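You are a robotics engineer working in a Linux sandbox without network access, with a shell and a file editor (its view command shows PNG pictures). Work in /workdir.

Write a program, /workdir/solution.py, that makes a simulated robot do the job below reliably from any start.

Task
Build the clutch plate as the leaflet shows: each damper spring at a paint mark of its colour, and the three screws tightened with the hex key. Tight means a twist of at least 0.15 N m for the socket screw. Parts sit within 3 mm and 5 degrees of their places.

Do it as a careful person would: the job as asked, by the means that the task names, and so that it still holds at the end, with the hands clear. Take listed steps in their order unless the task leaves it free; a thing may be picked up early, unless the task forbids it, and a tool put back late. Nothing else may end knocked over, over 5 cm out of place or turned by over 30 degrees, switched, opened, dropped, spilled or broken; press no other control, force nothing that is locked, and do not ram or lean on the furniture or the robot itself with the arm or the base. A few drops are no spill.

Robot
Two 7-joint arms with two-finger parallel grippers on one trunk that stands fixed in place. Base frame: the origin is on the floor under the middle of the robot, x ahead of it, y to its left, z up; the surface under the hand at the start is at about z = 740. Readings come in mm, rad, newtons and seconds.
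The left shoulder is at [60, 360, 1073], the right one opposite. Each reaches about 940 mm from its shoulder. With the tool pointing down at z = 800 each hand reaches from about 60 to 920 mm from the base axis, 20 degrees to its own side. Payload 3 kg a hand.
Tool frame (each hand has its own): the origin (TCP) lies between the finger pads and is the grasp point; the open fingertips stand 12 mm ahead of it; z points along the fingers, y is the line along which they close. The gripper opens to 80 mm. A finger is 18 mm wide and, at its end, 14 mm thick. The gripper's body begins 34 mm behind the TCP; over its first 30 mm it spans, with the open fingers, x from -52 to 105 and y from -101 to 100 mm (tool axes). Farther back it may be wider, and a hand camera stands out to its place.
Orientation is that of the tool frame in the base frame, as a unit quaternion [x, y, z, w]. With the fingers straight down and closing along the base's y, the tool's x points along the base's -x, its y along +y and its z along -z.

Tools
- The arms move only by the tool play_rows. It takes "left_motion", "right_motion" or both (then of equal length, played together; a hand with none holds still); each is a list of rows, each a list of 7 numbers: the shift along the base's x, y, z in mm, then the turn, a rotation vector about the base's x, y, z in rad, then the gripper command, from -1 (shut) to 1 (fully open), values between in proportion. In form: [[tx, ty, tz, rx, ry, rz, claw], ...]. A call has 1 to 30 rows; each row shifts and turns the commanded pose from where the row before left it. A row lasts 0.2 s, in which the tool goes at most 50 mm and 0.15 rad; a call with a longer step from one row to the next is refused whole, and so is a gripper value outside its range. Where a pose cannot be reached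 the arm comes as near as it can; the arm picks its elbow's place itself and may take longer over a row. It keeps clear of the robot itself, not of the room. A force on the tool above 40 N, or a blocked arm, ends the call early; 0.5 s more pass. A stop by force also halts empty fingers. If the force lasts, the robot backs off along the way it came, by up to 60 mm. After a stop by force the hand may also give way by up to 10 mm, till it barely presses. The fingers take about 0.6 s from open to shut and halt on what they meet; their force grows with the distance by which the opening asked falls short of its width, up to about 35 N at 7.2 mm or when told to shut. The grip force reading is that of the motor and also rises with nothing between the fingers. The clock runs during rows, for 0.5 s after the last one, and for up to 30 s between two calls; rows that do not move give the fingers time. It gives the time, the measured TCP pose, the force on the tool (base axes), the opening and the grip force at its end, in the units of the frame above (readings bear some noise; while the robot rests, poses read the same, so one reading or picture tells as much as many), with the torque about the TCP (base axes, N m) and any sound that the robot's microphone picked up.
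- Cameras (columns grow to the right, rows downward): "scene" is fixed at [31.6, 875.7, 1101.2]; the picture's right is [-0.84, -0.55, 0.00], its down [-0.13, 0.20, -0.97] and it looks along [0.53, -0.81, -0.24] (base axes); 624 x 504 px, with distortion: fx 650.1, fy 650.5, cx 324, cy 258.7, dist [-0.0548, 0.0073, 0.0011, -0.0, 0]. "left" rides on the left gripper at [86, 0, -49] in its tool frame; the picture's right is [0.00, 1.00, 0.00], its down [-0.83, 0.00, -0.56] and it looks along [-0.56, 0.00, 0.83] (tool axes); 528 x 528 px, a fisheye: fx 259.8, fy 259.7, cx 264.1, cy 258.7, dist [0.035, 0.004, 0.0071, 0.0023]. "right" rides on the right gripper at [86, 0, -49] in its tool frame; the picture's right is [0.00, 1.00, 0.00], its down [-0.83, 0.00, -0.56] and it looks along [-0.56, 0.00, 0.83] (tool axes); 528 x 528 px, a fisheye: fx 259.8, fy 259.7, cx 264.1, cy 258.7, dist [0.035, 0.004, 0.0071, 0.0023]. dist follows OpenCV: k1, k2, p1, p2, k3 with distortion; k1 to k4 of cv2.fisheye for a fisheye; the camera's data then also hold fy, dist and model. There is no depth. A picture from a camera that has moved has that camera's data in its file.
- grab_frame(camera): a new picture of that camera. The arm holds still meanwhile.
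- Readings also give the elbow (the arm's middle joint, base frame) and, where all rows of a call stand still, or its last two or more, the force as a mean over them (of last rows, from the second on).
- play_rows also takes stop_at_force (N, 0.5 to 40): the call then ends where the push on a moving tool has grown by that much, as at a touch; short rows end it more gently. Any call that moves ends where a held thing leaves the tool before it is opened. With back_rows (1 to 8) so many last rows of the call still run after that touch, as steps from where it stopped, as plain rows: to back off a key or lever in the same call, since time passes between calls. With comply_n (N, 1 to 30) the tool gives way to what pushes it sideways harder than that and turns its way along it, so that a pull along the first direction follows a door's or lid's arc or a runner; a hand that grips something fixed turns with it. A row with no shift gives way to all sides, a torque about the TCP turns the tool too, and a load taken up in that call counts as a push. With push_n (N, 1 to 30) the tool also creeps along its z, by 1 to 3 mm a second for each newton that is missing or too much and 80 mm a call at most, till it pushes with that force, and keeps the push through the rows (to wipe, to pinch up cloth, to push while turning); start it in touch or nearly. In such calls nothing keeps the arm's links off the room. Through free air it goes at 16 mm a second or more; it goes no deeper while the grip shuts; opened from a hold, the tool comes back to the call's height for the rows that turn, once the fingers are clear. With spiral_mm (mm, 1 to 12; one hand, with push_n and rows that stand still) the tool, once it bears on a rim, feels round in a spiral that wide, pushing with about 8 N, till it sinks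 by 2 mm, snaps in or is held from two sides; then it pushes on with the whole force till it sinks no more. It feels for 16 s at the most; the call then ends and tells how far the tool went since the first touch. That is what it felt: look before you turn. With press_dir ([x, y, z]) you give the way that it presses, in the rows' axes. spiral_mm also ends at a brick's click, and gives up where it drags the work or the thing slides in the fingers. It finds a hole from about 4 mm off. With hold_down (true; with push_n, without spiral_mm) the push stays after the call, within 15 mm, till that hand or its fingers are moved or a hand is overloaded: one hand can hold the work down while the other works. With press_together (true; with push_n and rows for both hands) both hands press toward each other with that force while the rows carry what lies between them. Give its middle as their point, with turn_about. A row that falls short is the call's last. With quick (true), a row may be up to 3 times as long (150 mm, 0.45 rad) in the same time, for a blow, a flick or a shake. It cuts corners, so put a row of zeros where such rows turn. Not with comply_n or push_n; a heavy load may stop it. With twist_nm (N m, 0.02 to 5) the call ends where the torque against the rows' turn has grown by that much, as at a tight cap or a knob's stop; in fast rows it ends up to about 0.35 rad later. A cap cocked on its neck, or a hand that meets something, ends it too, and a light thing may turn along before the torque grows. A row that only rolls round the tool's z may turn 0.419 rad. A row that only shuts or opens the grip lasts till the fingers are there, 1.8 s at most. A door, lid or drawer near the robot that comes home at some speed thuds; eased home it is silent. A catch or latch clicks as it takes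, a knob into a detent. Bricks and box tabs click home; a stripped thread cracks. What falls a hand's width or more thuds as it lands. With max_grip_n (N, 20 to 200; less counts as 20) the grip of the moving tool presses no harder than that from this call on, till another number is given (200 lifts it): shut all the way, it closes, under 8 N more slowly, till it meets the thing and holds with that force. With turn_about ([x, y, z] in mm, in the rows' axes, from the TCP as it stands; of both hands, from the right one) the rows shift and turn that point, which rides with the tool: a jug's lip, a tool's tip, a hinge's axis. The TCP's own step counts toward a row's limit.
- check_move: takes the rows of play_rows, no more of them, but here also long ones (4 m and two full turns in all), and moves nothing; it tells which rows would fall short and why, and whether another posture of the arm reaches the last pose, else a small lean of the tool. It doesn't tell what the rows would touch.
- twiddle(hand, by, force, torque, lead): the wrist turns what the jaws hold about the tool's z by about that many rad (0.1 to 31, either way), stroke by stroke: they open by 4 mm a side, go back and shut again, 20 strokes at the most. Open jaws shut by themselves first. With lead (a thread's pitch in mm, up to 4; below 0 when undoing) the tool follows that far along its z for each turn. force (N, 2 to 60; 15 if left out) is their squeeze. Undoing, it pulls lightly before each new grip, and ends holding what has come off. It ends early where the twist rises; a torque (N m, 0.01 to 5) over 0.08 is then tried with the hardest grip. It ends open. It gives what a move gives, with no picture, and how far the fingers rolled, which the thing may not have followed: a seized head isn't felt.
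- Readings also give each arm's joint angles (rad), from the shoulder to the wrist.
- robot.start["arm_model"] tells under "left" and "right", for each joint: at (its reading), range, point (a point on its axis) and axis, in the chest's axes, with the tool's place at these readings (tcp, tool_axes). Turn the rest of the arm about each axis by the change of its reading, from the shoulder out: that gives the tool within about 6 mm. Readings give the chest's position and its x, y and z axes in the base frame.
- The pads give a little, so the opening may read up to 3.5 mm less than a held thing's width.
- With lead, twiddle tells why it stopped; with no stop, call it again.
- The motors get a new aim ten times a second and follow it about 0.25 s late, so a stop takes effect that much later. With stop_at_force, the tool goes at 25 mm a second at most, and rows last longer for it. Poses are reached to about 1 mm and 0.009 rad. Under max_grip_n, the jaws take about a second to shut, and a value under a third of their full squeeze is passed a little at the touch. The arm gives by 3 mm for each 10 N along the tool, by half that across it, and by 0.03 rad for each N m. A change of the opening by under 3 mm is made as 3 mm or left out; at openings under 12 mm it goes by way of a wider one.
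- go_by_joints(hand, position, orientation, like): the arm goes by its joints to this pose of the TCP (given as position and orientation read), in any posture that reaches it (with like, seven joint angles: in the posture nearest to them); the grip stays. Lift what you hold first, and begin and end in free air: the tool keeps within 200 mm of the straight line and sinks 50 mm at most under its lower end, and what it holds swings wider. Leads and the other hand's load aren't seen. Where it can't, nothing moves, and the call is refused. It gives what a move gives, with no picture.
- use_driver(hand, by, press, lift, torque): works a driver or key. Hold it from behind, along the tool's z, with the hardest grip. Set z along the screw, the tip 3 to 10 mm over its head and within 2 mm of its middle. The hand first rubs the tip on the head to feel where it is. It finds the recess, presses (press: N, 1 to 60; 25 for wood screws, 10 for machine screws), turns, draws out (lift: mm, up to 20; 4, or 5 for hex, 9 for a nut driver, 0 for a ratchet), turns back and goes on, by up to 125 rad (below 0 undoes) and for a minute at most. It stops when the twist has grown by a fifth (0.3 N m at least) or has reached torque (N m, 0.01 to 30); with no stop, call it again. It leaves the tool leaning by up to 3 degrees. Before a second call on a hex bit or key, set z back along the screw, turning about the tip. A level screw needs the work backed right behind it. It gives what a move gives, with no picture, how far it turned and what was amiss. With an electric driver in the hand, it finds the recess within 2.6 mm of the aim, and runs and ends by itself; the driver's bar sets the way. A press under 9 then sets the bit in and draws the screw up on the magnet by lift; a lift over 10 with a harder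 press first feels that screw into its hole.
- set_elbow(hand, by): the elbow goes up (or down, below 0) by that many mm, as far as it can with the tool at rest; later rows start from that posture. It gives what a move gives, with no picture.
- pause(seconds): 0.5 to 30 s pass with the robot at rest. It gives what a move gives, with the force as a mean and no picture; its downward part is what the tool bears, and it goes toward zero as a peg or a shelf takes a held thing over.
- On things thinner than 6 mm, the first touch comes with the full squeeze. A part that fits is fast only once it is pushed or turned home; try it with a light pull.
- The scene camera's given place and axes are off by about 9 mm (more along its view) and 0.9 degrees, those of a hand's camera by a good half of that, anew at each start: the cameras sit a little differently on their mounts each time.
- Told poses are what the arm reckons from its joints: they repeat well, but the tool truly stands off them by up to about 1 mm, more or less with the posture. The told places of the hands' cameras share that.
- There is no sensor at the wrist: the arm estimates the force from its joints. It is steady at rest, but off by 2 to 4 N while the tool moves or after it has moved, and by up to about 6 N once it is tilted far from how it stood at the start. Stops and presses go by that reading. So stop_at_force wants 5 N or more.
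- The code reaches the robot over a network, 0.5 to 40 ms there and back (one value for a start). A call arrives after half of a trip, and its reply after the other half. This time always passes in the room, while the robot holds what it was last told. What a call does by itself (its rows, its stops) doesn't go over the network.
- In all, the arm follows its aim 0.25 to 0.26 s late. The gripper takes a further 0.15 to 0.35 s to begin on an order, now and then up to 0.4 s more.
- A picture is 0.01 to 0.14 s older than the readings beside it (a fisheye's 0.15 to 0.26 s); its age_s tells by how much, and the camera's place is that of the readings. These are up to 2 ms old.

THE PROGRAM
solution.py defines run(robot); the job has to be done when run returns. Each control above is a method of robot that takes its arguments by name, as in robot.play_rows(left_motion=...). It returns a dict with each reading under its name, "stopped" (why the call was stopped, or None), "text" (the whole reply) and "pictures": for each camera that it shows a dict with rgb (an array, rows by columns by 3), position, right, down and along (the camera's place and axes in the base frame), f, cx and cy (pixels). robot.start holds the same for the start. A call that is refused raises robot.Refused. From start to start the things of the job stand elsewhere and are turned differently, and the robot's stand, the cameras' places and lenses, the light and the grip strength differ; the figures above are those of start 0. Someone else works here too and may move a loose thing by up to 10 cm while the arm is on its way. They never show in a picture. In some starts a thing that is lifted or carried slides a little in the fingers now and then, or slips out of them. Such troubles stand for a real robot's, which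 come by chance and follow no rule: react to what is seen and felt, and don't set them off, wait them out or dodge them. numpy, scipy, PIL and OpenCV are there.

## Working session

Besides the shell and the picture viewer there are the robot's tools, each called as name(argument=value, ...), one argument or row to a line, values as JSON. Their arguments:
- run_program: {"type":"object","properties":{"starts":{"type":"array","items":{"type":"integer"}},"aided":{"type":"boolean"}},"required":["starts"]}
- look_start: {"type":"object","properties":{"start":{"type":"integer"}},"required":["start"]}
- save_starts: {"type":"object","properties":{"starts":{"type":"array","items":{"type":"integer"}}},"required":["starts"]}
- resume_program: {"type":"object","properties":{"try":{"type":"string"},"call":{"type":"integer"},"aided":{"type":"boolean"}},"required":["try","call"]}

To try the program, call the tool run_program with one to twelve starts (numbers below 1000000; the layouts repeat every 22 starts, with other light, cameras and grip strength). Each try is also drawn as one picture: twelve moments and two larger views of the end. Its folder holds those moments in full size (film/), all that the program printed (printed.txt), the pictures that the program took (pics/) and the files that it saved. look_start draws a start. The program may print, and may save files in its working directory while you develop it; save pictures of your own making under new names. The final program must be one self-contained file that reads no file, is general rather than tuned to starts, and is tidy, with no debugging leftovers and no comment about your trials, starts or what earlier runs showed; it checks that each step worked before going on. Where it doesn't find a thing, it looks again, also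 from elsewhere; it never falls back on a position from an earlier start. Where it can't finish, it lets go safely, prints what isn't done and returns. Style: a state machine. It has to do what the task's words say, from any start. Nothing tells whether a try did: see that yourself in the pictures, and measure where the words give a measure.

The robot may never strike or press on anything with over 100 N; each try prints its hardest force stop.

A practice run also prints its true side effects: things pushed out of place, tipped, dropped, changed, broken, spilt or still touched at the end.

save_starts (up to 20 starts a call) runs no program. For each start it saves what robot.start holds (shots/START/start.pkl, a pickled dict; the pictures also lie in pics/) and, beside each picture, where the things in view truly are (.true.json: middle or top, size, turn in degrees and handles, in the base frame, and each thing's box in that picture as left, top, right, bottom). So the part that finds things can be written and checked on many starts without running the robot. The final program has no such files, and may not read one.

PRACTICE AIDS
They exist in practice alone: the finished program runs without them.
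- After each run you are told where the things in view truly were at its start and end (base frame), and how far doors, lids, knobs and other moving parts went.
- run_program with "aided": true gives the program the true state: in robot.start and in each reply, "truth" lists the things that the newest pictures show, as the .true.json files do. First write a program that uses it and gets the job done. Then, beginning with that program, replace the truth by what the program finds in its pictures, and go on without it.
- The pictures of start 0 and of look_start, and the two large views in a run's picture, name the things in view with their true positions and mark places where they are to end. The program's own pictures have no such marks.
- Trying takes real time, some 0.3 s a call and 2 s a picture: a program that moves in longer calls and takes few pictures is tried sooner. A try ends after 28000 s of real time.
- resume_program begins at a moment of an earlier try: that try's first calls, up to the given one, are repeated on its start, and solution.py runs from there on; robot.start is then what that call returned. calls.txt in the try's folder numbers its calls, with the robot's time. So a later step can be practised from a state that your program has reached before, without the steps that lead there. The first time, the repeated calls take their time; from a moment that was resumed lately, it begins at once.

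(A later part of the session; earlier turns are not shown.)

```bash
cd /workdir; cat src/b_vision.py src/c_shapes.py
```

```text
# ---------------------------------------------------------------- pictures

class View:
    """A hand camera's fisheye picture with the pose of the camera."""

    def __init__(self, picture, pose, gain=1.0):
        self.lens = picture
        self.rgb = picture['rgb'].astype(np.float32) * np.float32(gain)
        self.pose = pose

    @property
    def eye(self):
        return place_of(self.pose)

    def project(self, points):
        lens, k = self.lens, self.lens['dist']
        x, y, z = np.moveaxis((points - self.eye) @ self.pose[:3, :3], -1, 0)
        across = np.hypot(x, y) + 1e-9
        angle = np.arctan2(across, z)
        scale = angle * np.polyval([*k[::-1], 1], angle ** 2) / across
        return np.stack([lens['cx'] + lens['f'] * scale * x, lens['cy'] + lens['fy'] * scale * y], -1)

    def colours(self, pixels):
        return cv2.remap(self.rgb, pixels.astype(np.float32), None, cv2.INTER_LINEAR)

    def colours_at(self, points):
        return self.colours(self.project(points[None]))[0]

    def flat(self, plane, half, step):
        """The picture as it falls on a square in a plane: grid points in that plane's frame, and their colours."""
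        ticks = np.arange(-int(half / step), int(half / step) + 1) * step
        grid = ticks[:, None, None] * X + ticks[None, :, None] * Y
        return grid, self.colours(self.project(carry(plane, grid)))


def told_pose(picture):
    axes = np.c_[picture['right'], picture['down'], picture['along']]
    return frame(picture['position'], Rotation.from_matrix(axes).as_rotvec())


def hue(colours, tint):
    """How much of the tint a colour has, whatever its brightness."""
    return np.log(colours + 8) @ np.float32(tint)


def rate(strips, blur=1.6):
    return ndimage.gaussian_filter1d(strips, blur, axis=1, order=1, mode='nearest')


def find_edges(view, points, normals, sharpness, reach):
    """Near each outline point, the pixel with the sharpest edge across the outline."""
    pixels = view.project(points)
    ways = unit(view.project(points + 0.1 * normals) - pixels)
    steps = np.arange(-reach - 2, reach + 2.1, 0.5)
    along = np.array([-1, 0, 1])[:, None, None] * (ways @ [[0, 1], [-1, 0]])
    strips = np.mean([view.colours((pixels + side)[:, None] + steps[:, None] * ways[:, None]) for side in along], 0)
    slope = sharpness(strips)
    peak = (slope / (1 + (steps / (1.5 * reach)) ** 2))[:, 2:-2].argmax(1) + 2
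    before, top, after = (slope[np.arange(len(peak)), peak + i] for i in (-1, 0, 1))
    fraction = np.clip(0.5 * (after - before) / np.maximum(2 * top - before - after, 1e-9), -1, 1)
    inside = (np.minimum(pixels, np.array(view.rgb.shape[1::-1]) - pixels) > reach + 3).all(1)
    weights = np.clip(top / 0.015, 0, 1) * inside * (top >= np.maximum(before, after))
    return pixels + (steps[peak] + 0.5 * fraction)[:, None] * ways, ways, weights


def robust_fit(misfit, count, scale):
    """Least squares that gives little weight to outliers."""
    return least_squares(misfit, np.zeros(count), loss='cauchy', f_scale=scale, max_nfev=8).x


def moved(pose, change):
    """The pose shifted (mm) and turned (hundredths of a radian) about its own axes."""
    return pose @ frame(change[:3], change[3:6] / 100)


def fit(views, shape, pose, play, reaches=(6, 3, 2)):
    """Fit a shape's outline to the pictures. Returns the pose and the share of the outline that lies on edges.

    play: how far each of the six freedoms may go, or a row of six for each way in which the shape can move."""
    play = np.array(play, float)
    spread = play.T if play.ndim > 1 else np.diag(play)[:, play > 0]
    start, change = pose, np.zeros(spread.shape[1])
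    for reach in reaches:
        pose = moved(start, spread @ change)
        found = []
        for view in views:
            points, normals = shape.outline(carry(inverse(pose), view.eye))
            edges = find_edges(view, carry(pose, points), normals @ pose[:3, :3].T, shape.sharpness, reach)
            found.append((view, points, *edges))

        def gaps(extra):
            trial = moved(start, spread @ (change + extra))
            return np.concatenate([dot(view.project(carry(trial, points)) - edges, ways)
                                   for view, points, edges, ways, _ in found])

        weights = np.concatenate([item[-1] for item in found])
        change = change + robust_fit(lambda extra: np.r_[weights * gaps(extra), 0.3 * (change + extra)],
                                     len(change), reach / 5)
    return moved(start, spread @ change), np.mean((weights > 0.3) & (np.abs(gaps(0 * change)) < 1.2))


@lru_cache(maxsize=None)
def templates(shape, step):
    """The shape's turns, and for each a picture of its outline's inward normals."""
    cells = int(length(shape.rims[:, :2]).max() / step) + 2
    yaws = np.arange(0, 2 * np.pi / shape.folds, 2.2 / cells) if shape.folds else [0]
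    pictures = np.zeros((len(yaws), 2 * cells + 1, 2 * cells + 1, 2), np.float32)
    for yaw, picture in zip(yaws, pictures):
        rims = turned(shape.rims, yaw)
        np.add.at(picture, tuple((rims[:, :2].T / step).round().astype(int) + cells), -rims[:, 3:5] / len(rims))
    return yaws, pictures


def spot(view, shape, plane, half, step=2.0):
    """Search a square round a plane's origin for a shape. Returns (score, pose) pairs, best first."""
    yaws, pictures = templates(shape, step)
    cells = pictures.shape[1] // 2
    grid, colours = view.flat(plane, half + cells * step, step)
    tone = hue(colours, shape.tint)
    slopes = np.dstack([ndimage.gaussian_filter(tone, 1.2, order=order) for order in ((1, 0), (0, 1))])
    slopes /= length(slopes)[..., None] + shape.contrast
    scores = np.array([cv2.matchTemplate(slopes, picture, cv2.TM_CCORR) for picture in pictures])
    best = scores.max(0)
    peaks = np.argwhere((best == ndimage.maximum_filter(best, int(1.3 * cells))) & (best > shape.least))
    found = [(best[i, j], plane @ frame(grid[i + cells, j + cells], yaws[scores[:, i, j].argmax()] * Z)) for i, j in peaks]
    return sorted(found, key=lambda item: -item[0])


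def dark_spots(view, centre, half):
    """Search a level square round centre for dark things of a screw's size, like spot."""
    grid, colours = view.flat(frame(centre), half + 24, 1.5)
    tone = hue(colours, BRIGHT)
    ground = ndimage.percentile_filter(tone, 25, footprint=cv2.circle(np.zeros((25, 25)), (12, 12), 11, 1))
    scores = ndimage.gaussian_filter(np.clip((ground - tone) / 0.25, 0, 1), 3)[16:-16, 16:-16]
    peaks = np.argwhere((scores == ndimage.maximum_filter(scores, 13)) & (scores > 0.55))
    found = [(scores[i, j], frame(centre + grid[i + 16, j + 16]) @ UPRIGHT) for i, j in peaks]
    return sorted(found, key=lambda item: -item[0])


def edge_maps(view, centre, axes, cells, step):
    """How clearly a dark thing's edge shows round centre, for each of 16 ways that the edge may face."""
    ticks = np.arange(-cells, cells + 1) * step
    colours = view.colours(view.project(centre + np.dstack(np.meshgrid(ticks, ticks, indexing='ij')) @ axes.T))
    tone = colours @ BRIGHT / (ndimage.gaussian_filter(colours.mean(2), 6) + 10)
    tone -= ndimage.gaussian_filter(tone, 2.2 / step)
    slopes = np.array([ndimage.gaussian_filter(tone, 0.8, order=order) / step for order in ((1, 0), (0, 1))])
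    across = np.tensordot(heading(round_the_clock(16))[:, :2], slopes, 1)
    return either_way(across / (np.hypot(across, 1.5 * np.roll(across, 4, 0)) + 0.06)) - 0.15


def either_way(slope):
    """An edge counts most if the thing is the darker side."""
    return np.maximum(slope, -0.6 * slope)


def sweep(views, shape, centre, levels, step=0.6):
    """The best pose of a small dark part near centre, of all in which it rests on one of the levels."""
    ticks, margin = np.arange(-9, 9.1, 0.8), int(18 / step)
    feet = np.stack(np.meshgrid(ticks, ticks, levels - centre[2]), -1).reshape(-1, 3)
    cells, sights = margin + int(13 / step), []
    for view in views:
        eye = view.eye - centre
        axes = attitude(bearing(eye), np.arcsin(unit(eye)[2]))[:3, 1:3]
        windows = sliding_window_view(edge_maps(view, centre, axes, cells, step), (2 * margin + 1,) * 2, (1, 2))
        sights.append((eye, axes, windows))
    found = []
    for index, rise in enumerate(np.arcsin(np.linspace(-1, 1, 260))):
        turn = attitude(2.4 * index, rise)
        places, scores = feet - carry(turn, shape.hull)[:, 2].min() * Z, 0
        for eye, axes, windows in sights:
            points, normals = (item @ turn[:3, :3].T @ axes for item in shape.outline(eye @ turn[:3, :3]))
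            facing = (bearing(normals.T) * 8 / np.pi).round().astype(int) % 16
            sums = windows[(facing, *(points.T / step).round().astype(int) + cells - margin)].sum(0)
            shifts = places @ axes / step / (1 - places @ eye / dot(eye, eye))[:, None]
            scores = scores + sums[tuple(np.clip(shifts.T.round().astype(int) + margin, 0, 2 * margin))]
        found.append((scores.max(), frame(centre + places[scores.argmax()]) @ turn))
    return max(found, key=lambda item: item[0])[1]


def calibrate(views, tools, mount, disc):
    """Find the camera's true place on the hand, and the disc, from views of the paint marks."""
    marks = MARK_RADIUS * heading(SIXTHS)
    sightings = []
    for view in views:
        rough = spot(view, WINDOWS, frame(place_of(disc)), 40)
        start = frame(place_of(rough[0][1]), rotation_of(disc)) if rough else disc
        pose, share = fit([view], MARKS, start, [10, 10, 10, 4, 4, 6], (8, 5, 3, 2))
        if share < 0.45:
            raise Trouble('the paint marks are not in sight')
        sightings.append(view.project(carry(pose, marks)))

    def guess(change):
        return moved(mount, change[:6]), moved(disc, np.r_[change[6:8], 0, 0, 0, change[8]])

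    def misfit(change):
        camera, plate = guess(change)
        for view, tool in zip(views, tools):
            view.pose = tool @ camera
        return np.ravel([view.project(carry(plate, marks)) - seen for view, seen in zip(views, sightings)])

    change = least_squares(lambda change: np.r_[misfit(change), 0.02 * change], np.zeros(9)).x
    if misfit(change).std() > 0.9:
        raise Trouble('the views of the disc do not agree')
    return guess(change)


# ---------------------------------------------------------------- the parts' outlines

RED, YELLOW, BLUE, STEEL = (1, -1.3, 0.3), (-0.3, 1.3, -1), (-1, 0, 1), (-1, 0, 1)
ORANGE, BRIGHT = (1.6, -2, 0.4), np.float32([1, 0, -0.6])
UPRIGHT = attitude(0, np.pi / 2)
KEY_LENGTH = 108
SIXTHS = round_the_clock(6) + np.pi / 6
THIRDS = round_the_clock(3) + np.pi / 3
MARK_RADIUS, WINDOW_RADIUS, POST_RADIUS = 85.5, 52.0, 70.0


def turned(outline, angle):
    return carry(frame(turn=angle * Z), np.reshape(outline, (-1, 3))).reshape(-1, 6)


def circle(radius, centre=(0, 0, 0)):
    """Outline points with their outward normals; a negative radius makes a hole."""
    ways = heading(round_the_clock(int(16 + 1.5 * abs(radius))))
    return np.c_[centre + radius * ways, ways]


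def oblong(long, wide):
    rows = [(t * long, side * wide / 2, 0, 0, side, 0) for side in (-1, 1) for t in np.linspace(-0.4, 0.4, 8)]
    rows += [(side * long / 2, t * wide, 0, side, 0, 0) for side in (-1, 1) for t in np.linspace(-0.33, 0.33, 6)]
    return np.array(rows)


def window(angle, radius, wide, long):
    """Outline of an oblong hole that lies across the given heading."""
    rows = turned(oblong(long, wide), np.pi / 2) * [1, 1, 1, -1, -1, -1]
    return turned(rows + [radius, 0, 0, 0, 0, 0], angle)


def paint_mark(angle):
    normals = heading(np.r_[round_the_clock(12) + np.pi / 12, np.repeat([0, np.pi], 5)])
    along = np.r_[np.sign(normals[:12, 1]), np.tile(np.linspace(-0.8, 0.8, 5), 2)]
    return turned(np.c_[MARK_RADIUS * X + 10.3 * along[:, None] * Y + 3.5 * normals, normals], angle)


def hub_rims():
    rim = circle(74)
    notches = [window(angle, 68, 10, 16.5)[np.r_[8:28]] for angle in THIRDS]
    return [rim[np.cos(3 * bearing(rim.T)) > -0.88], *notches, *[window(a, WINDOW_RADIUS, 20.6, 36.6) for a in SIXTHS]]


def cover_rims():
    holes = [circle(-4.3, POST_RADIUS * heading(angle)) for angle in THIRDS]
    return [circle(80), *holes, *[window(a, WINDOW_RADIUS, 16, 37) for a in SIXTHS]]


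class Plate:
    """A flat part with a boss (radius, height) in its middle; the origin lies in its top face."""

    contrast, least, sure = 0.02, 0.34, 0.6
    play = (2, 2, 2, 2, 2, 4)
    leans = [frame(turn=lean * way) for lean in (0.1, 0.22, 0.34) for way in heading(round_the_clock(8))]

    def __init__(self, rims, thickness, tint, folds, boss=(0, 0)):
        self.rims, self.thickness, self.tint, self.folds, self.boss = np.vstack(rims), thickness, tint, folds, boss
        self.blocks = [self.rims[:, :3], circle(boss[0], boss[1] * Z)[:, :3]]
        self.hull = self.rims[:, :3] - thickness * Z
        self.radius = length(self.rims[:, :2]).max()
        self.underside = np.vstack([self.hull, circle(boss[0] or self.radius, -thickness * Z)[:, :3]])

    def sharpness(self, strips):
        change = rate(strips) / (strips.mean((1, 2), keepdims=True) + 10)
        return length(change) if self.tint is None else -change @ unit(np.array(self.tint, float))

    def steadied(self, pose):
        """The pose made level if it nearly is."""
        return frame(place_of(pose), bearing(pose[:3, 0]) * Z) if pose[2, 2] > 0.995 else pose

    def outline(self, eye):
        """The points of the outline that the eye sees, with their outward normals."""
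        points, normals = self.rims[:, :3].copy(), self.rims[:, 3:]
        points[dot(normals, eye - points) > 0, 2] -= self.thickness
        sight = unit(eye - points)
        normals = unit(normals * sight[:, 2:] - Z * dot(normals, sight)[:, None])
        seen = np.ones(len(points), bool)
        for level in np.linspace(0.2, 1, 5) * self.boss[1]:
            crossing = points + sight * ((level - points[:, 2]) / sight[:, 2])[:, None]
            seen &= length(crossing[:, :2]) > self.boss[0] + 1.5
        return points[seen], normals[seen]


class Ring(Plate):
    """One of the flat rings; least is the score that a sighting of it needs."""

    leans = [frame(turn=lean * way) for lean in (0.15, 0.35, 0.6) for way in heading(round_the_clock(8))]

    def __init__(self, thickness, tint, least):
        super().__init__([circle(29.3), circle(-21.8)], thickness, tint, None)
        self.least = least

    def outline(self, eye):
        """The inner wall lies in the shade, so the hole shows by its upper edge."""
        points, normals = super().outline(eye)
        points[length(points[:, :2]) < 25, 2] = 0
        return points, normals


class Rod:
    """A dark part made of cylinders (from, to, radius) along its x axis."""

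    AROUND = np.roll(heading(round_the_clock(28)), 1, axis=1)

    def __init__(self, *sections):
        self.sections = sections
        self.blocks = [np.vstack([x * X + r * self.AROUND for x in ends]) for *ends, r in sections]
        self.hull = np.vstack(self.blocks)
        self.radius = max(radius for *_, radius in sections)

    def sharpness(self, strips):
        tone = strips @ BRIGHT / (strips.mean((1, 2))[:, None] + 10)
        return 1.5 * either_way(rate(tone) - rate(tone, 5))

    def steadied(self, pose):
        """The pose without roll, and at a rise at which the part rests if it is near one."""
        rise = np.arcsin(np.clip(pose[2, 0], -1, 1))
        nearest = min(self.rises, key=lambda other: abs(other - rise))
        return frame(place_of(pose)) @ attitude(bearing(pose[:3, 0]), nearest if abs(nearest - rise) < self.slack else rise)

    def rim(self, x, radius, eye, outward):
        """A circle round the axis: its points, and their normals across the line of sight, on the outward side."""
        points = x * X + radius * self.AROUND
        normals = unit(np.cross(np.cross(X, self.AROUND), eye - points))
        return np.c_[points, normals * np.sign(dot(normals, outward))[:, None]]

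    def outline(self, eye):
        rows = []
        for start, end, radius in self.sections:
            for x, outward in ((start, -1), (end, 1)):
                on_edge = (self.AROUND @ eye > radius) != (outward * (eye[0] - x) > 0)
                rows.append(self.rim(x, radius, eye, self.AROUND + outward * X)[on_edge])
            swing = np.arccos(min(1, radius / length(eye[1:])))
            for way in np.roll(heading(bearing(eye[1:]) + np.array([-swing, swing])), 1, axis=1):
                rows.append(np.r_[radius * way, way] + np.outer(np.arange(start + 1.5, end - 1, 1.5), np.eye(6)[0]))
        points, normals = np.hsplit(np.vstack(rows), 2)
        probes = points + 0.8 * normals
        sight = eye - probes
        seen = np.ones(len(points), bool)
        for start, end, radius in self.sections:
            span = np.sort((np.array([[start], [end]]) - probes[:, 0]) / (sight[:, 0] + 1e-9), axis=0)
            nearest = np.clip(-dot(probes[:, 1:], sight[:, 1:]) / dot(sight[:, 1:], sight[:, 1:]), *span)
            seen &= length(probes[:, 1:] + nearest[:, None] * sight[:, 1:]) > radius
        return points[seen], normals[seen]


class Screw(Rod):
    """A socket screw, or its head alone; the x axis points from the tip to the head."""

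    sure, play = 0.5, (2, 2, 2, 0, 15, 15)
    rises, slack = (np.pi / 2, -np.pi / 2, 0.02, 0.27), 0.1

    def outline(self, eye):
        """The outline with the socket and the neck, where they show."""
        rows, way = [np.hstack(super().outline(eye))], unit(eye)
        if way[0] > 0.4:
            rows.append(self.rim(10, 3.2, eye, self.AROUND)[::2])
        if way[0] < 0.7:
            rows.append(self.rim(2, 6.5, eye, X)[self.AROUND @ unit(way - way[0] * X) > (0.75 if way[0] > 0 else 0.3)])
        return np.hsplit(np.vstack(rows), 2)


class Painted(Rod):
    """A cylinder of a strong colour."""

    contrast, least, sure, folds = 0.06, 0.56, 0.7, 2
    play = (3, 3, 3, 0, 10, 10)
    rises, slack = (0,), 0.06
    leans = [attitude(0, rise) for rise in (0.35, -0.35)]

    def __init__(self, long, wide, tint):
        super().__init__((-long / 2, long / 2, wide / 2))
        self.rims, self.tint = oblong(long, wide), tint

    def sharpness(self, strips):
        return -0.3 * rate(np.clip((hue(strips, self.tint) - 0.25) / 0.35, 0, 1))


class Key(Painted):
    """The hex key by its handle; the shaft hangs from the handle's middle."""

    def __init__(self):
        super().__init__(80, 16, ORANGE)
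        self.hull = np.vstack([self.hull, carry(UPRIGHT, KEY_SHAFT.hull[::7])])


class Shaft(Rod):
    """The key's shaft, of which the hand's camera sees the lower end; the tip counts threefold."""

    sure, play = 0.7, (0, 0, 0, 0, 3, 3)
    leans = [frame(turn=0.06 * ring * np.roll(way, 1)) for ring in range(1, 6) for way in heading(round_the_clock(6 * ring))]

    def outline(self, eye):
        points, normals = super().outline(eye)
        counts = (points[:, 0] < 36 - KEY_LENGTH) + 2 * (points[:, 0] < 1.5 - KEY_LENGTH)
        return points.repeat(counts, 0), normals.repeat(counts, 0)


KEY_SHAFT, KEY_HANDLE = Shaft((0.7 - KEY_LENGTH, -8, 2.85)), Painted(76, 16, ORANGE)
SCREW_HEAD = Screw((2, 9.8, 6.4))
STEEL_ON_STEEL = {'hub': Plate(hub_rims(), 0, None, 3, (21.5, 26)), 'cover': Plate(cover_rims(), 0, None, 3, (26, 20))}
MARKS = Plate([paint_mark(a) for a in SIXTHS], 0, (1, 0, -1), 6, (15, 46))
WINDOWS = Plate([window(a, WINDOW_RADIUS, 16, 36.6) for a in SIXTHS], 0, (1, 0, -1), 6, (15, 46))
```

```bash
cd /workdir; cat src/e_room.py src/f_arm.py; cat dev/z_debug.py
```

```text
# ---------------------------------------------------------------- room to move

BOARD = ((-174, -392), (152, 392))
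TABLE_EDGE, WALL = -221, -615
LEAFLET_FOOT = (165, 215)  # the leaflet leans back from somewhere between these lines
PEGS = [(-74, y) for y in (-190, -265, -340)]
CUPS = [(-142, y) for y in (-180, -228, -276)]
FIXTURES = [((0, 0), DISC_RADIUS, DISC_LEVEL), ((0, 0), 15, 824), (KEY_STAND, 11, 785),
            *[(FACING_RADIUS * way[:2], 22.5, FACING_LEVEL) for way in heading(round_the_clock(48))],
            *[(POST_RADIUS * heading(angle)[:2], 7, 791.8) for angle in THIRDS],
            *[(peg, 24, 760.3) for peg in PEGS], *[(peg, 17, 767) for peg in PEGS], *[(cup, 10, 765) for cup in CUPS]]


@lru_cache(maxsize=None)
def hand_points(opening, closing=0):
    """Points that fill the hand, whose jaws may close by so much.

    They come from boxes in the tool frame: (x from, to, y from, to, z from, to, spacing)."""
    gap = opening / 2
    boxes = [(-half, half, *sorted([side * (gap - closing / 2), side * (gap + thick)]), *span, 3)
             for side in (-1, 1) for half, thick, span in ((9, 14, (-8, 12)), (11, 28, (-34, -8)))]
    boxes += [(-23, 23, -103, 103, -60, -33, 9), (-29, 29, -103, 103, -98, -60, 9), (-33, 33, -105, 105, -150, -98, 11),
              (-54, -28, -27, 27, -92, -50, 9), (28, 80, -9, 9, -108, -68, 9), (76, 116, -16, 16, -92, -52, 9),
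              (-46, 46, -46, 46, -260, -105, 13)]
    clouds = []
    for x0, x1, y0, y1, z0, z1, spacing in boxes:
        ticks = [np.linspace(a, b, int((b - a) / step) + 2) for a, b, step in
                 ((x0, x1, spacing), (y0, y1, spacing), (z0, z1, 2 * spacing))]
        clouds.append(np.stack(np.meshgrid(*ticks), -1).reshape(-1, 3))
    return np.vstack(clouds)


def hand_with(load, opening):
    """The hand and its load as points in the tool frame."""
    points = hand_points(round(opening))
    return np.vstack([points, carry(load.pose, load.kind.shape.hull)]) if load else points


class Room:
    """The heights of all that stands on the table, on a grid of 1 mm round the disc."""

    CORNER, SIZE = np.array([-450, -800]), (1000, 1600)

    def __init__(self, disc):
        self.disc = disc
        self.built, self.loose = [Part(KEY, disc @ KEY_IN_STAND)], []
        self.foot = LEAFLET_FOOT[0]

    def at(self, place, level):
        """A place on the board in the base frame."""
        return np.r_[carry(self.disc, np.r_[place, 0])[:2], level]

    def on_board(self, point):
        """The place on the board of a point in the base frame."""
        return carry(inverse(self.disc), point)[..., :2]

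    def holes(self):
        """The poses of a screw that stands in a cup or, not yet turned, in a post."""
        places = [self.at(cup, 763.3) for cup in CUPS] + [self.at(POST_RADIUS * heading(a)[:2], 800.3) for a in THIRDS]
        return [frame(place) @ UPRIGHT for place in places]

    def others(self, pose):
        """The loose parts but for the one at this pose."""
        return [part for part in self.loose if apart(part.pose, pose) > 9]

    def cells(self, points):
        cells = self.on_board(points) - self.CORNER
        return np.clip(cells.round().astype(int), 0, np.array(self.SIZE) - 1)

    def heights(self, margin=0, parts=()):
        """The map with the fixtures, the built and the given parts. A margin widens them and adds the leaflet."""
        heights = np.full(self.SIZE, TABLE_LEVEL, np.float32)
        (x0, y0), (x1, y1) = np.array(BOARD) + [[-margin], [margin]] - self.CORNER
        heights[x0:x1, y0:y1] = BOARD_LEVEL
        xs, ys = (np.arange(size) + corner for size, corner in zip(self.SIZE, self.CORNER))
        if margin:
            heights[:, np.abs(ys + 15) < 315 + margin] += np.clip(2.4 * (xs - self.foot + margin), 0, 265)[:, None]
        heights[:, ys < WALL + 10 + margin] = 3000
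        blocks = [circle(radius, self.at(place, top))[:, :3] for place, radius, top in FIXTURES]
        blocks += [carry(part.pose, block) for part in (*self.built, *parts) for block in part.kind.shape.blocks]
        for block in sorted(blocks, key=lambda block: block[:, 2].max()):
            outline = cv2.convexHull(self.cells(block)[:, ::-1].astype(np.int32))
            cv2.fillConvexPoly(heights, outline, block[:, 2].max())
            cv2.polylines(heights, [outline], True, block[:, 2].max(), max(1, 2 * margin))
        return heights

    def maps(self, parts=(), margins=(8, 4, 2, 1)):
        """Maps with ever smaller margins, each with a cost for the crowding."""
        return [(self.heights(margin, parts), 4 / margin ** 1.5) for margin in margins]

    def under(self, heights, points):
        cells = self.cells(points)
        return heights[cells[..., 0], cells[..., 1]]

    def headroom(self, heights, points):
        return (points[..., 2] - self.under(heights, points)).min(-1)

    def ground(self, point):
        """The point at the level on which things lie around it."""
        return np.r_[point[:2], np.median(self.under(self.heights(), point + 100 * heading(round_the_clock(24))))]

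    def settled(self, part, eye):
        """The part moved along the line of sight to where it rests on what lies under it."""
        heights, pose = self.heights(), part.pose
        for _ in range(2):
            level = np.percentile(self.under(heights, carry(pose, part.kind.shape.hull)), 70)
            pose = along_sight(pose, eye, level + part.kind.rest)
        return Part(part.kind, pose)

    def rests(self, shape, centre, half):
        """The poses in which a flat part may lie in a square: at each place about as low as what is under it allows."""
        leans = np.arange(0.08, np.arctan(46 / shape.radius), 0.08)
        turns = np.array([frame(), *[frame(turn=lean * way) for lean in leans for way in heading(round_the_clock(12))]])
        heights, hulls = self.heights(), shape.underside @ turns[:, :3, :3].transpose(0, 2, 1)
        ticks = np.linspace(-half, half, int(7 * half / shape.radius) + 1)
        for x, y in product(centre[0] + ticks, centre[1] + ticks):
            levels = -self.headroom(heights, hulls + (x, y, 0))
            for index in np.flatnonzero(levels <= levels.min() + 30 * (1 - turns[levels.argmin(), 2, 2])):
                yield frame((x, y, levels[index])) @ turns[index]

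    def surfaces(self, part):
        """The levels on which the lowest point of a part may lie."""
        radius = length(part.kind.shape.hull[:, :2]).max() + 6
        around = np.vstack([place_of(part.pose) + r * heading(round_the_clock(24)) for r in (0, radius / 2, radius)])
        levels, counts = np.unique(self.under(self.heights(), around), return_counts=True)
        return levels[counts > 2]

    def seated(self, part):
        """The part moved onto the surface that it all but touches, if there is one."""
        gaps = self.surfaces(part) - carry(part.pose, part.kind.shape.hull)[:, 2].min()
        gap = min(gaps, key=abs, default=np.inf)
        return Part(part.kind, shifted(part.pose, gap * Z)) if abs(gap) < 2.5 else part

    def way_out(self, part):
        """The shift that draws a part out from under the disc's rim."""
        points = carry(inverse(self.disc) @ part.pose, part.kind.shape.hull)
        depth = DISC_RADIUS + 5 - length(points[points[:, 2] < -9, :2]).min(initial=np.inf)
        return max(depth, 0) * unit((place_of(part.pose) - place_of(self.disc)) * (1, 1, 0))


def along_sight(pose, eye, level):
    sight = place_of(pose) - eye
    return shifted(pose, sight * (level - pose[2, 3]) / sight[2])


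# ---------------------------------------------------------------- an arm

PARKS = {'left': (400, 470, 1250), 'right': (400, -360, 1370)}
POST_ROOM = 95  # the hand keeps so far from the upright under either shoulder
HEADROOM = 14  # and so high over all that it passes
Choice = namedtuple('Choice', 'cost pose hold part', defaults=[None] * 3)
NO_CHOICE = Choice(np.inf)


def cost_of(choice):
    return choice.cost


class Arm:
    """One arm with its gripper and its camera."""

    def __init__(self, robot, side):
        self.robot, self.side, self.room = robot, side, None
        model, start = robot.start['arm_model'][side], robot.start
        chest = np.array(start['chest axes']).T
        self.pivots = start['chest position'] + np.array(model['point']) @ chest.T
        self.axes = unit(np.array(model['axis']) @ chest.T)
        self.limits, self.zero = np.array(model['range']), np.array(model['at'])
        self.home = frame(start['chest position'] + chest @ model['tcp'],
                          Rotation.from_matrix(chest @ np.array(model['tool_axes']).T).as_rotvec())
        self.mirror = np.array([model['axis'][0][2], 1] * 4)[:7].round()
        self.note(start)
        self.goal, self.opening = self.pose, 80
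        self.mount, self.gain = inverse(self.pose) @ told_pose(start['pictures'][side]), 1.0
        self.disc = None  # the disc as this arm sees it
        self.load = None  # the part in the jaws, with its pose in the tool frame
        self.failures = []  # poses that were tried in vain

    def note(self, reply):
        self.stopped = reply.get('stopped')
        turn = Rotation.from_quat(reply[self.side + '_orientation']).as_rotvec()
        self.pose = frame(reply[self.side + '_position'], turn)
        self.joints = np.array(reply[self.side + '_joint angles'])
        self.width, self.elbow = reply[self.side + '_width'], np.array(reply[self.side + '_elbow'])

    # ---- kinematics

    def reach(self, joints):
        """The tool's pose at these joint angles."""
        pose = np.eye(4)
        for pivot, axis, angle in zip(self.pivots, self.axes, joints - self.zero):
            pose = pose @ frame(pivot, axis * angle) @ frame(-pivot)
        return pose @ self.home

    def postures(self, pose):
        """Joint angles that give the pose, over the range of the last joint, and how strained each is.

        Only postures with the elbow on top count: those are the ones that the arm keeps by itself."""
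        x, y, z, p = pose[:3].T
        q7 = np.linspace(*self.limits[6], 230) * self.mirror[6]
        u = np.outer(np.sin(q7), y) - np.outer(np.cos(q7), x)
        v = p - 207 * z - 88 * u - self.pivots[0]
        with np.errstate(invalid='ignore'):
            q4 = 0.467 + np.arccos((dot(v, v) - 326.6 ** 2 - 392.8 ** 2) / (2 * 326.6 * 392.8))
            c4, s4 = np.cos(q4), np.sin(q4)
            along = 384 + 316 * c4 + 82.5 * s4
            q6 = np.arctan2(dot(v, u), v @ z) - np.arccos(along / np.hypot(dot(v, u), v @ z))
        a5 = np.outer(np.cos(q6), z) + np.sin(q6)[:, None] * u
        e5 = (v - along[:, None] * a5) / (82.5 * c4 - 82.5 - 316 * s4)[:, None]
        a4, a6 = np.cross(a5, e5), np.cross(u, z)
        a3 = c4[:, None] * a5 - s4[:, None] * e5
        lean = np.where(dot(np.cross(Z, a3), a4) < 0, -1, 1)
        q1 = np.arctan2(lean * a3[:, 1], lean * a3[:, 0])
        q2 = lean * np.arccos(np.clip(a3[:, 2], -1, 1))
        a2 = heading(q1 + np.pi / 2)
        q3 = np.arctan2(dot(np.cross(a2, a4), a3), dot(a2, a4))
        q5 = np.arctan2(dot(np.cross(a4, a6), a5), dot(a4, a6))
        joints = np.c_[q1, q2, q3, q4, q5, q6, q7] * self.mirror
        slack = np.c_[joints - self.limits[:, 0], self.limits[:, 1] - joints, q4 - 0.65, joints[:, 6] + 3.5].min(1)
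        elbow = self.pivots[0] + 316 * a3 + 82.5 * np.cross(a4, a3)
        gap = elbow[:, 1] - self.room.at((0, WALL), 0)[1]
        strain = q3 ** 2 + q5 ** 2 + 0.12 / np.maximum(slack, 0.01) + (np.maximum(200 - gap, 0) / 40) ** 2
        wrist = v + self.pivots[0]
        clear = (gap > 150) & (wrist[:, 2] > np.where(length(wrist - self.room.at(KEY_STAND, 860)) < 130, 940, 880))
        natural = (np.abs(a4[:, 2]) < 0.05) & (np.abs(q3) < 1.2) & (np.abs(q5) < 1.6)
        return joints, np.where((slack > 0.08) & clear & natural, strain, np.inf)

    def strain(self, pose):
        """How hard it is to reach a pose and to rise from it. Near the shoulder the hand must be able to rise far."""
        posts = self.pivots[0][:2] * [[1, 1], [1, -1]]
        if length(carry(pose, hand_points(24))[:, None, :2] - posts).min() < POST_ROOM:
            return np.inf
        near = length(place_of(pose) - self.pivots[0]) < 600
        return max(self.postures(shifted(pose, lift * Z))[1].min() for lift in (0, 45, 140)[:2 + near])

    def points(self):
        return hand_with(self.load, max(self.opening, self.width))

    def choose(self, options, points, maps, limit=np.inf):
        """The cheapest pose that the arm reaches and where these points of the hand have room.

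        An option may hold a whole stack of poses."""
        stacks = [np.reshape(option.pose, (-1, 4, 4)) for option in options]
        owners, poses = np.repeat(np.arange(len(options)), list(map(len, stacks))), np.vstack(stacks)
        costs = np.hstack([option.cost + 4 * slant_of(stack) for option, stack in zip(options, stacks)])
        costs += sum(4 * ((apart(poses, other) < 4) & (turn_between(poses, other) < 0.2)) for other in self.failures)
        hopeful = np.flatnonzero((costs < limit) & (slant_of(poses) < 1.32))
        samples = points[::37] @ poses[hopeful, :3, :3].transpose(0, 2, 1) + place_of(poses[hopeful])[:, None]
        best = NO_CHOICE
        for index in sorted(hopeful[self.room.headroom(maps[-1][0], samples) > 0.2], key=costs.__getitem__):
            pose, cost = poses[index], costs[index]
            if cost >= limit:
                break
            cloud = carry(pose, points)
            cost += next((crowding for heights, crowding in maps if self.room.headroom(heights, cloud) > 0.2), np.inf)
            if cost < limit:
                cost += self.strain(pose)
            if cost < limit:
                best, limit = options[owners[index]]._replace(cost=cost, pose=pose), cost
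        return best

    def stroke(self, pose, heights):
        """The widest clockwise turn about the upright through the tool: the pose that it begins in, and its angle."""
        poses, joints = [spun(pose, -angle, place_of(pose)) for angle in round_the_clock(36)], np.full((36, 7), np.nan)
        for index, turned_pose in enumerate(poses):
            postures, strains = self.postures(turned_pose)
            if self.strain(turned_pose) < 2.5 and self.room.headroom(heights, carry(turned_pose, hand_points(24))) > 0.2:
                joints[index] = postures[strains.argmin()]
        links = (np.abs(np.roll(joints, -1, 0) - joints).max(1) < 0.4) & (np.abs(joints[:, 6]) < 2.6)
        runs = [np.argmin(np.r_[np.roll(links, -index), False]) for index in range(36)]
        return poses[np.argmax(runs)], max(runs) * np.pi / 18

    # ---- motion

    def play(self, rows, **options):
        for first in range(0, len(rows), 30):
            motion = [[*map(float, row), self.opening / 40 - 1] for row in rows[first:first + 30]]
            self.note(self.robot.play_rows(**{self.side + '_motion': motion}, **options))
            if self.stopped:
< truncated lines 280-310 >
...id not get to its place')

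    def feel(self, pose, force=7.0, step=3.0):
        """Move gently till the hand meets something. Returns the way that was left to go."""
        self.slide(pose, step, stop_at_force=force)
        return length(place_of(self.pose) - place_of(pose))

    def lift(self, height, step=15.0):
        self.glide(shifted(self.goal, height * Z), step)

    def wait(self, seconds):
        self.note(self.robot.pause(seconds=seconds))

    def grip(self, opening):
        if opening != self.opening:
            self.opening = opening
            self.play([np.zeros(6)])

    def travel(self, pose):
        """Go to a pose, as low as the things on the way allow.

        A load is carried in slow rows, unless the arm folds up: rows would then swing the elbow out."""
        if apart(pose, self.goal) < 2 and turn_between(pose, self.goal) < 0.05:
            return self.glide(pose, 20)
        if abs(self.joints[2]) > 1.7:
            self.untwist()
        heights = self.room.heights(18, self.room.loose)
        start, end, first, last = self.route(pose, heights)
        self.failures.append(pose)
        gently = self.load and max(slant_of(start), slant_of(end)) < 0.6 and last[1] > 0.2
        if not gently:
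            self.climb(start)
        if gently or not self.swing(end, last):
            self.trace(self.way(start, end, first, last), pose, heights)
            if np.abs(self.joints - last).max() > 0.6 or length(place_of(self.pose) - place_of(self.goal)) > 5:
                self.slide(end, 20)
                self.swing(end, last)
        if length(place_of(self.pose) - place_of(pose)) > 1.5:
            self.glide(pose, 20)
        self.failures.pop()

    def climb(self, pose):
        if pose[2, 3] > self.goal[2, 3] + 1:
            self.glide(pose, 20)

    def raise_elbow(self):
        """Draw the elbow up and away if it has swung towards the wall."""
        if self.elbow[1] < self.room.at((0, WALL), 0)[1] + 130:
            self.note(self.robot.set_elbow(hand=self.side, by=100))

    def untwist(self):
        """Bring a twisted upper arm back to its usual posture, high up where the hand has room to swing."""
        pose = hand_pose((520, PARKS[self.side][1] / 2, 1150))
        postures, strains = self.postures(pose)
        self.slide(raised(self.goal, 1050))
        self.slide(shifted(self.goal, place_of(pose) - place_of(self.goal)))
        self.swing(pose, postures[strains.argmin()])

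    def route(self, pose, heights):
        """The lowest free way by the joints to a pose: its two ends, and the joint angles there."""
        start, first, end, last, points = self.goal, self.joints, None, None, self.points()
        for level in range(780, 1200, 20):
            (starts, early), (ends, late) = (self.postures(raised(each, level)) for each in (self.goal, pose))
            if level > self.goal[2, 3] and early.min() < np.inf:
                start, first = raised(self.goal, level), starts[np.nanargmin(early + length(starts - self.joints) ** 2)]
            if late.min() < np.inf:
                end, last = raised(pose, level), ends[late.argmin()]
            if end is not None and all(self.room.headroom(heights, carry(self.reach(joints), points)) > HEADROOM
                                       for joints in np.linspace(first, last, 16)):
                return start, end, first, last
        self.failures.append(pose)
        raise Missed(f'the {self.side} arm has no free way')

    def swing(self, pose, joints):
        """Go to a pose by the joints. Tells whether the robot found a way."""
        turn = Rotation.from_matrix(pose[:3, :3]).as_quat()
        try:
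            self.note(self.robot.go_by_joints(hand=self.side, position=place_of(pose).tolist(),
                                              orientation=turn.tolist(), like=joints.tolist()))
        except self.robot.Refused:
            return False
        self.goal = self.pose if self.stopped else pose
        if self.stopped:
            raise Trouble(f'the {self.side} arm was stopped on its way')
        return True

    def way(self, start, end, first, last):
        """The poses that the tool goes through between two postures."""
        errors = [inverse(self.reach(joints)) @ pose for joints, pose in ((first, start), (last, end))]
        errors = [np.r_[place_of(error), 100 * rotation_of(error)] for error in errors]
        return np.array([moved(self.reach(joints), error)
                         for joints, error in zip(np.linspace(first, last, 300), np.linspace(*errors, 300))])

    def trace(self, poses, goal, heights):
        """Follow a way in short rows, climbing only where something stands, so that what slips does not fall far."""
        steps = np.maximum(length(np.diff(place_of(poses), axis=0)) / 24, turn_between(poses[1:], poses[:-1]) / 0.12)
        rows, points = np.r_[0, np.cumsum(steps)], self.points()
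        spare = np.minimum([self.room.headroom(heights, carry(pose, points)) - HEADROOM for pose in poses],
                           poses[:, 2, 3] - np.linspace(self.goal[2, 3], goal[2, 3], len(poses)))
        poses[:, 2, 3] -= (spare + 15 * np.abs(rows - rows[:, None])).min(1)
        self.climb(poses[0])
        if not self.follow([*poses[1:][np.diff(rows // 1) > 0], poses[-1]]):
            raise Trouble(f'the {self.side} arm was stopped on its way')

    def park(self):
        self.travel(hand_pose(PARKS[self.side]))

    # ---- sight

    def look(self):
        self.wait(0.5)
        picture = self.robot.grab_frame(camera=self.side)['pictures'][self.side]
        return View(picture, self.pose @ self.mount, self.gain)

    def look_at(self, point, height, yaw=0.0, insist=0.3, slant=0.2, aside=0.0):
        """Take a picture of a point from a height; slant and aside set the camera off, as shares of the height."""
        options = []
        for turn in wrapped(round_the_clock(12)):
            sight = carry(frame(turn=(yaw + turn) * Z), (slant, aside, -1))
            for pitch, roll, _ in [0 * Z, *0.2 * heading(round_the_clock(8)), *0.4 * heading(round_the_clock(8))]:
                pose = hand_pose(point - height * sight, yaw + turn, pitch, roll) @ frame(-place_of(self.mount))
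                askew = np.arccos(min(1, unit(sight) @ (pose @ self.mount)[:3, 2]))
                cost = insist * abs(turn) + 2 * np.hypot(pitch, roll) + 20 * max(0, askew - 0.55)
                options += [Choice(cost + back / 25, shifted(pose, -back * sight)) for back in (0, 50)]
        pose = self.choose(options, self.points(), self.room.maps(self.room.loose, [20])).pose
        if pose is None:
            raise Missed(f'the {self.side} camera cannot be brought there')
        self.travel(pose)
        return self.look()




# ======== dev only
import pickle, time, traceback, os
np.set_printoptions(precision=1, suppress=True, linewidth=250)
_D = dict(t=0.0, calls=0, looks=[], log=None, job=None, truth=None, n=0)
def _log(*a):
    if _D['log'] is None: _D['log'] = open('log.txt', 'a')
    print(f"{_D['calls']:4d} {_D['t']:6.1f}", *a, file=_D['log'], flush=True)
def _name(shape):
    for k, v in globals().items():
        if v is shape and k.isupper(): return k
        if isinstance(v, Kind) and v.shape is shape: return v.name
    return 'shape'
class _Robot:
    def __init__(s, r): s.r = r; s.start = r.start; s.Refused = r.Refused
    def __getattr__(s, n):
        f = getattr(s.r, n)
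        def g(**k):
            _D['calls'] += 1
            try: r = f(**k)
            except s.Refused as e: _log('REFUSED', n, e); raise
            _D['t'] = r.get('clock', _D['t']); _D['reply'] = r if 'clock' in r else _D.get('reply')
            if 'truth' in r and n == 'grab_frame': _D['truth'] = r['truth']
            extra = [l for l in r['text'].split('\n') if not l.startswith(('left_', 'right_', 'chest', 'clock', 'stopped', 'left joints', 'right joints', 'stops so far')) and n != 'grab_frame']
            if r.get('stopped') or extra: _log('   !', n, str(r.get('stopped'))[:90], str(extra)[:300])
            return r
        return g
_fit = fit
def fit(views, shape, pose, play, *a, **k):
    p, q = _fit(views, shape, pose, play, *a, **k); d = inverse(pose) @ p
    if a and a[0] == (6, 3): return p, q
    _log('   fit', _name(shape), [getattr(v, 'n', -1) for v in views], f'q={q:.2f}', place_of(p), 'd', place_of(p) - place_of(pose), 'deg', np.degrees(rotation_of(d)))
    _D['looks'].append(('fit', _name(shape), [getattr(v, 'n', -1) for v in views], pose, p, q))
    return p, q
_spot = spot
def spot(view, shape, *a, **k):
    r = _spot(view, shape, *a, **k)
    if a[1] < 20: return r
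    _log('   spot', _name(shape), [(round(float(s), 2), place_of(p)[:2].round().tolist()) for s, p in r[:6]]); return r
_dark = dark_spots
def dark_spots(view, *a):
    r = _dark(view, *a); _log('   dark', [(round(float(s), 2), place_of(p)[:2].round().tolist()) for s, p in r[:7]]); return r
_mi = Missed.__init__
def _missed(s, *a): _mi(s, *a); _log('  MISSED', *a)
Missed.__init__ = _missed
def _wrap(cls, name, after):
    f = getattr(cls, name)
    def g(self, *a, **k):
        r = f(self, *a, **k); after(self, r, *a, **k); return r
    g.__name__ = name; setattr(cls, name, g)
def _looked(arm, v):
    v.n = _D['calls']; _D['looks'].append(('look', v.n, arm.side, arm.pose, arm.mount, arm.gain, arm.disc, arm.load and (arm.load.kind.name, arm.load.pose), _D['truth']))
    tr = ''
    if arm.load and _D['truth']:
        T = [t for t in _D['truth'] if t['name'].split()[-1] == arm.load.kind.name.split()[-1]]
        if T:
            t = min(T, key=lambda t: length(t['centre'] - place_of(arm.pose))); tr = f"truth-load {t['centre'] - place_of(arm.pose @ arm.load.pose)} y{t['yaw']} t{t['tilt']}"
    _log('  look', arm.side, place_of(arm.pose), 'w', arm.width, tr)
_wrap(Arm, 'look', _looked)
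_wrap(Arm, 'travel', lambda a, r, p, *x, **k: _log('  travel', a.side, place_of(p), 'yaw', round(np.degrees(bearing(-p[:3, 0]))), 'tilt', round(np.degrees(np.arccos(-p[2, 2] * 0.999999))), a.joints))
_wrap(Arm, 'feel', lambda a, r, p, *x, **k: _log('  feel', place_of(p), 'off', place_of(a.pose) - place_of(p), 'F', _D['reply'][a.side + '_ft_force'], 'w', a.width))
_wrap(Arm, 'grip', lambda a, r, w: _log('  grip', a.side, round(w, 1), '->', a.width))
_wrap(Arm, 'turn', lambda a, r, ang, *x, **k: _log('  turn', round(ang, 2), 'off', place_of(a.pose) - place_of(a.goal), 'z', a.pose[2, 3], 'F', _D['reply'][a.side + '_ft_force'], 'M', _D['reply'][a.side + '_moment'], 'w', a.width, 'q7', round(a.joints[6], 2), r))
_wrap(Job, 'note_parts', lambda j, r, *a: j.setbacks and _log('  loose', [(place_of(p.pose).round().tolist(), round(np.degrees(np.arccos(p.pose[2, 2] * .99999)))) for p in j.room.loose if p.kind is j.todo[0].kind]))
_wrap(Job, 'pat', lambda j, r, *a: _log('  pat', round(r, 1)))
_wrap(Job, 'wind', lambda j, r, *a, **k: _log('  wind', r, 'depth %.1f' % j.depth(), 'stroke %.1f' % j.stroke))
def _screws():
    return [(t['centre'], t['yaw'], t['tilt']) for t in (_D['truth'] or []) if t['name'] in ('socket screw', 'long hex key') and t['centre'][2] > 785]
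_mk = measure_key
def measure_key(view, tool, held):
    r = _mk(view, tool, held); T = [t for t in (_D['truth'] or []) if t['name'] == 'long hex key']
    _log('  key', 'tip in tool', carry(r, -KEY_LENGTH * Z), 'handle', place_of(r), 'err', T and carry(inverse(tool @ r), T[0]['centre']), _screws()); return r
_wrap(Job, 'aim_key', lambda j, r: _log('  touch depth %.1f' % j.depth(), 'tip off', carry(j.arm.pose @ j.arm.load.pose, -KEY_LENGTH * Z) - j.socket, 'socket', j.socket, _screws()))
_wrap(Job, 'take_aim', lambda j, r, p: _log('  aim', p.kind.name, place_of(p.pose), 'axis', np.degrees([bearing(p.pose[:3, 0]), np.arcsin(p.pose[2, 0] * .99999)]), 'cost %.1f' % r.cost, 'hold', ([h is r.hold for h in p.kind.holds] + [True]).index(True), round(r.hold.cost, 1), 'slant', round(np.degrees(slant_of(r.pose))), 'truth', [(t['centre'], t['tilt']) for t in (_D['truth'] or []) if t['name'].split()[-1] == p.kind.name.split()[-1] and length(t['centre'] - place_of(p.pose)) < 25]))
def _dump():
    j = _D['job']
    pickle.dump(_D['looks'], open('looks.pkl', 'wb'))
def _state(j):
    P = lambda L: [(p.kind.name, p.pose, p.hold and tuple(p.hold)) for p in L]
    return dict(room=j.room and (j.room.disc, P(j.room.built), P(j.room.loose)), todo=P(j.todo), step=[s is j.step for s in j.todo], parked=set(j.parked), side=j.arm and j.arm.side,
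                arms={s: (a.mount, a.gain, a.disc, a.opening, a.goal, a.load and P([a.load])) for s, a in j.arms.items()},
                extra={k: __import__("copy").copy(v) for k, v in vars(j).items() if k not in ('robot', 'room', 'todo', 'parked', 'arm', 'arms', 'target', 'views', 'step', 'faults') and not callable(v)})
def _restore(j, d):
    K = {v.name: v for v in globals().values() if isinstance(v, Kind)}; P = lambda L: [Part(K[n], p, w and Hold(*w)) for n, p, w in L]
    j.room = Room(d['room'][0]); j.room.built, j.room.loose = P(d['room'][1]), P(d['room'][2]); j.todo = P(d['todo']); j.parked = d['parked']; j.arm = j.arms[d['side']]
    vars(j).update(d['extra']); j.step = next((s for s, f in zip(j.todo, d['step']) if f), None)
    for s, a in j.arms.items():
        a.mount, a.gain, a.disc, a.opening, a.goal, l = d['arms'][s]; a.load = l and P(l)[0]; a.room = j.room
def run(robot):
    t0 = time.time(); states = {}; trouble_count = []
    robot = _Robot(robot)
    if RESUME:
        d = pickle.load(open(f'/workdir/runs/{RESUME[0]}/states.pkl', 'rb')); now = robot.start; robot.start = d['start']
        job = Job(robot); _restore(job, d[RESUME[1]]); state = getattr(job, d[RESUME[1]]['state']); _D['calls'] = RESUME[1]
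        for a in job.arms.values(): a.note(now if 'clock' in now else d[RESUME[1]]['reply'])
    else:
        job = Job(robot); state = job.find_disc
    states['start'] = {k: v for k, v in robot.start.items()}
    _D['job'] = job
    try:
        while state and job.setbacks < PATIENCE:
            state = HOOK(job, state)
            if not state: break
            _log('STATE', state.__name__, job.todo[0].kind.name if job.todo else '', len(job.todo))
            states[_D['calls']] = dict(_state(job), state=state.__name__, reply={k: v for k, v in (_D.get('reply') or {}).items() if k != 'pictures'})
            try: state = state()
            except job.faults as trouble:
                _log('TROUBLE', trouble); trouble_count.append(f"{_D['calls']}:{str(trouble)[:50]}"); job.setbacks += 1; state = job.recover
            _dump(); pickle.dump(states, open('states.pkl', 'wb'))
        if state: job.give_up()
        job.clear_hands(); _log('END')
    except Exception:
        _log(traceback.format_exc()); print('CRASH', traceback.format_exc()[-300:])
    _dump(); print(f"t={_D['t']:.0f} real={time.time() - t0:.0f}", [t for t in trouble_count if 'on its way' not in t and 'test slip' not in t][:5])
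RESUME = None
def HOOK(job, state): return state
```

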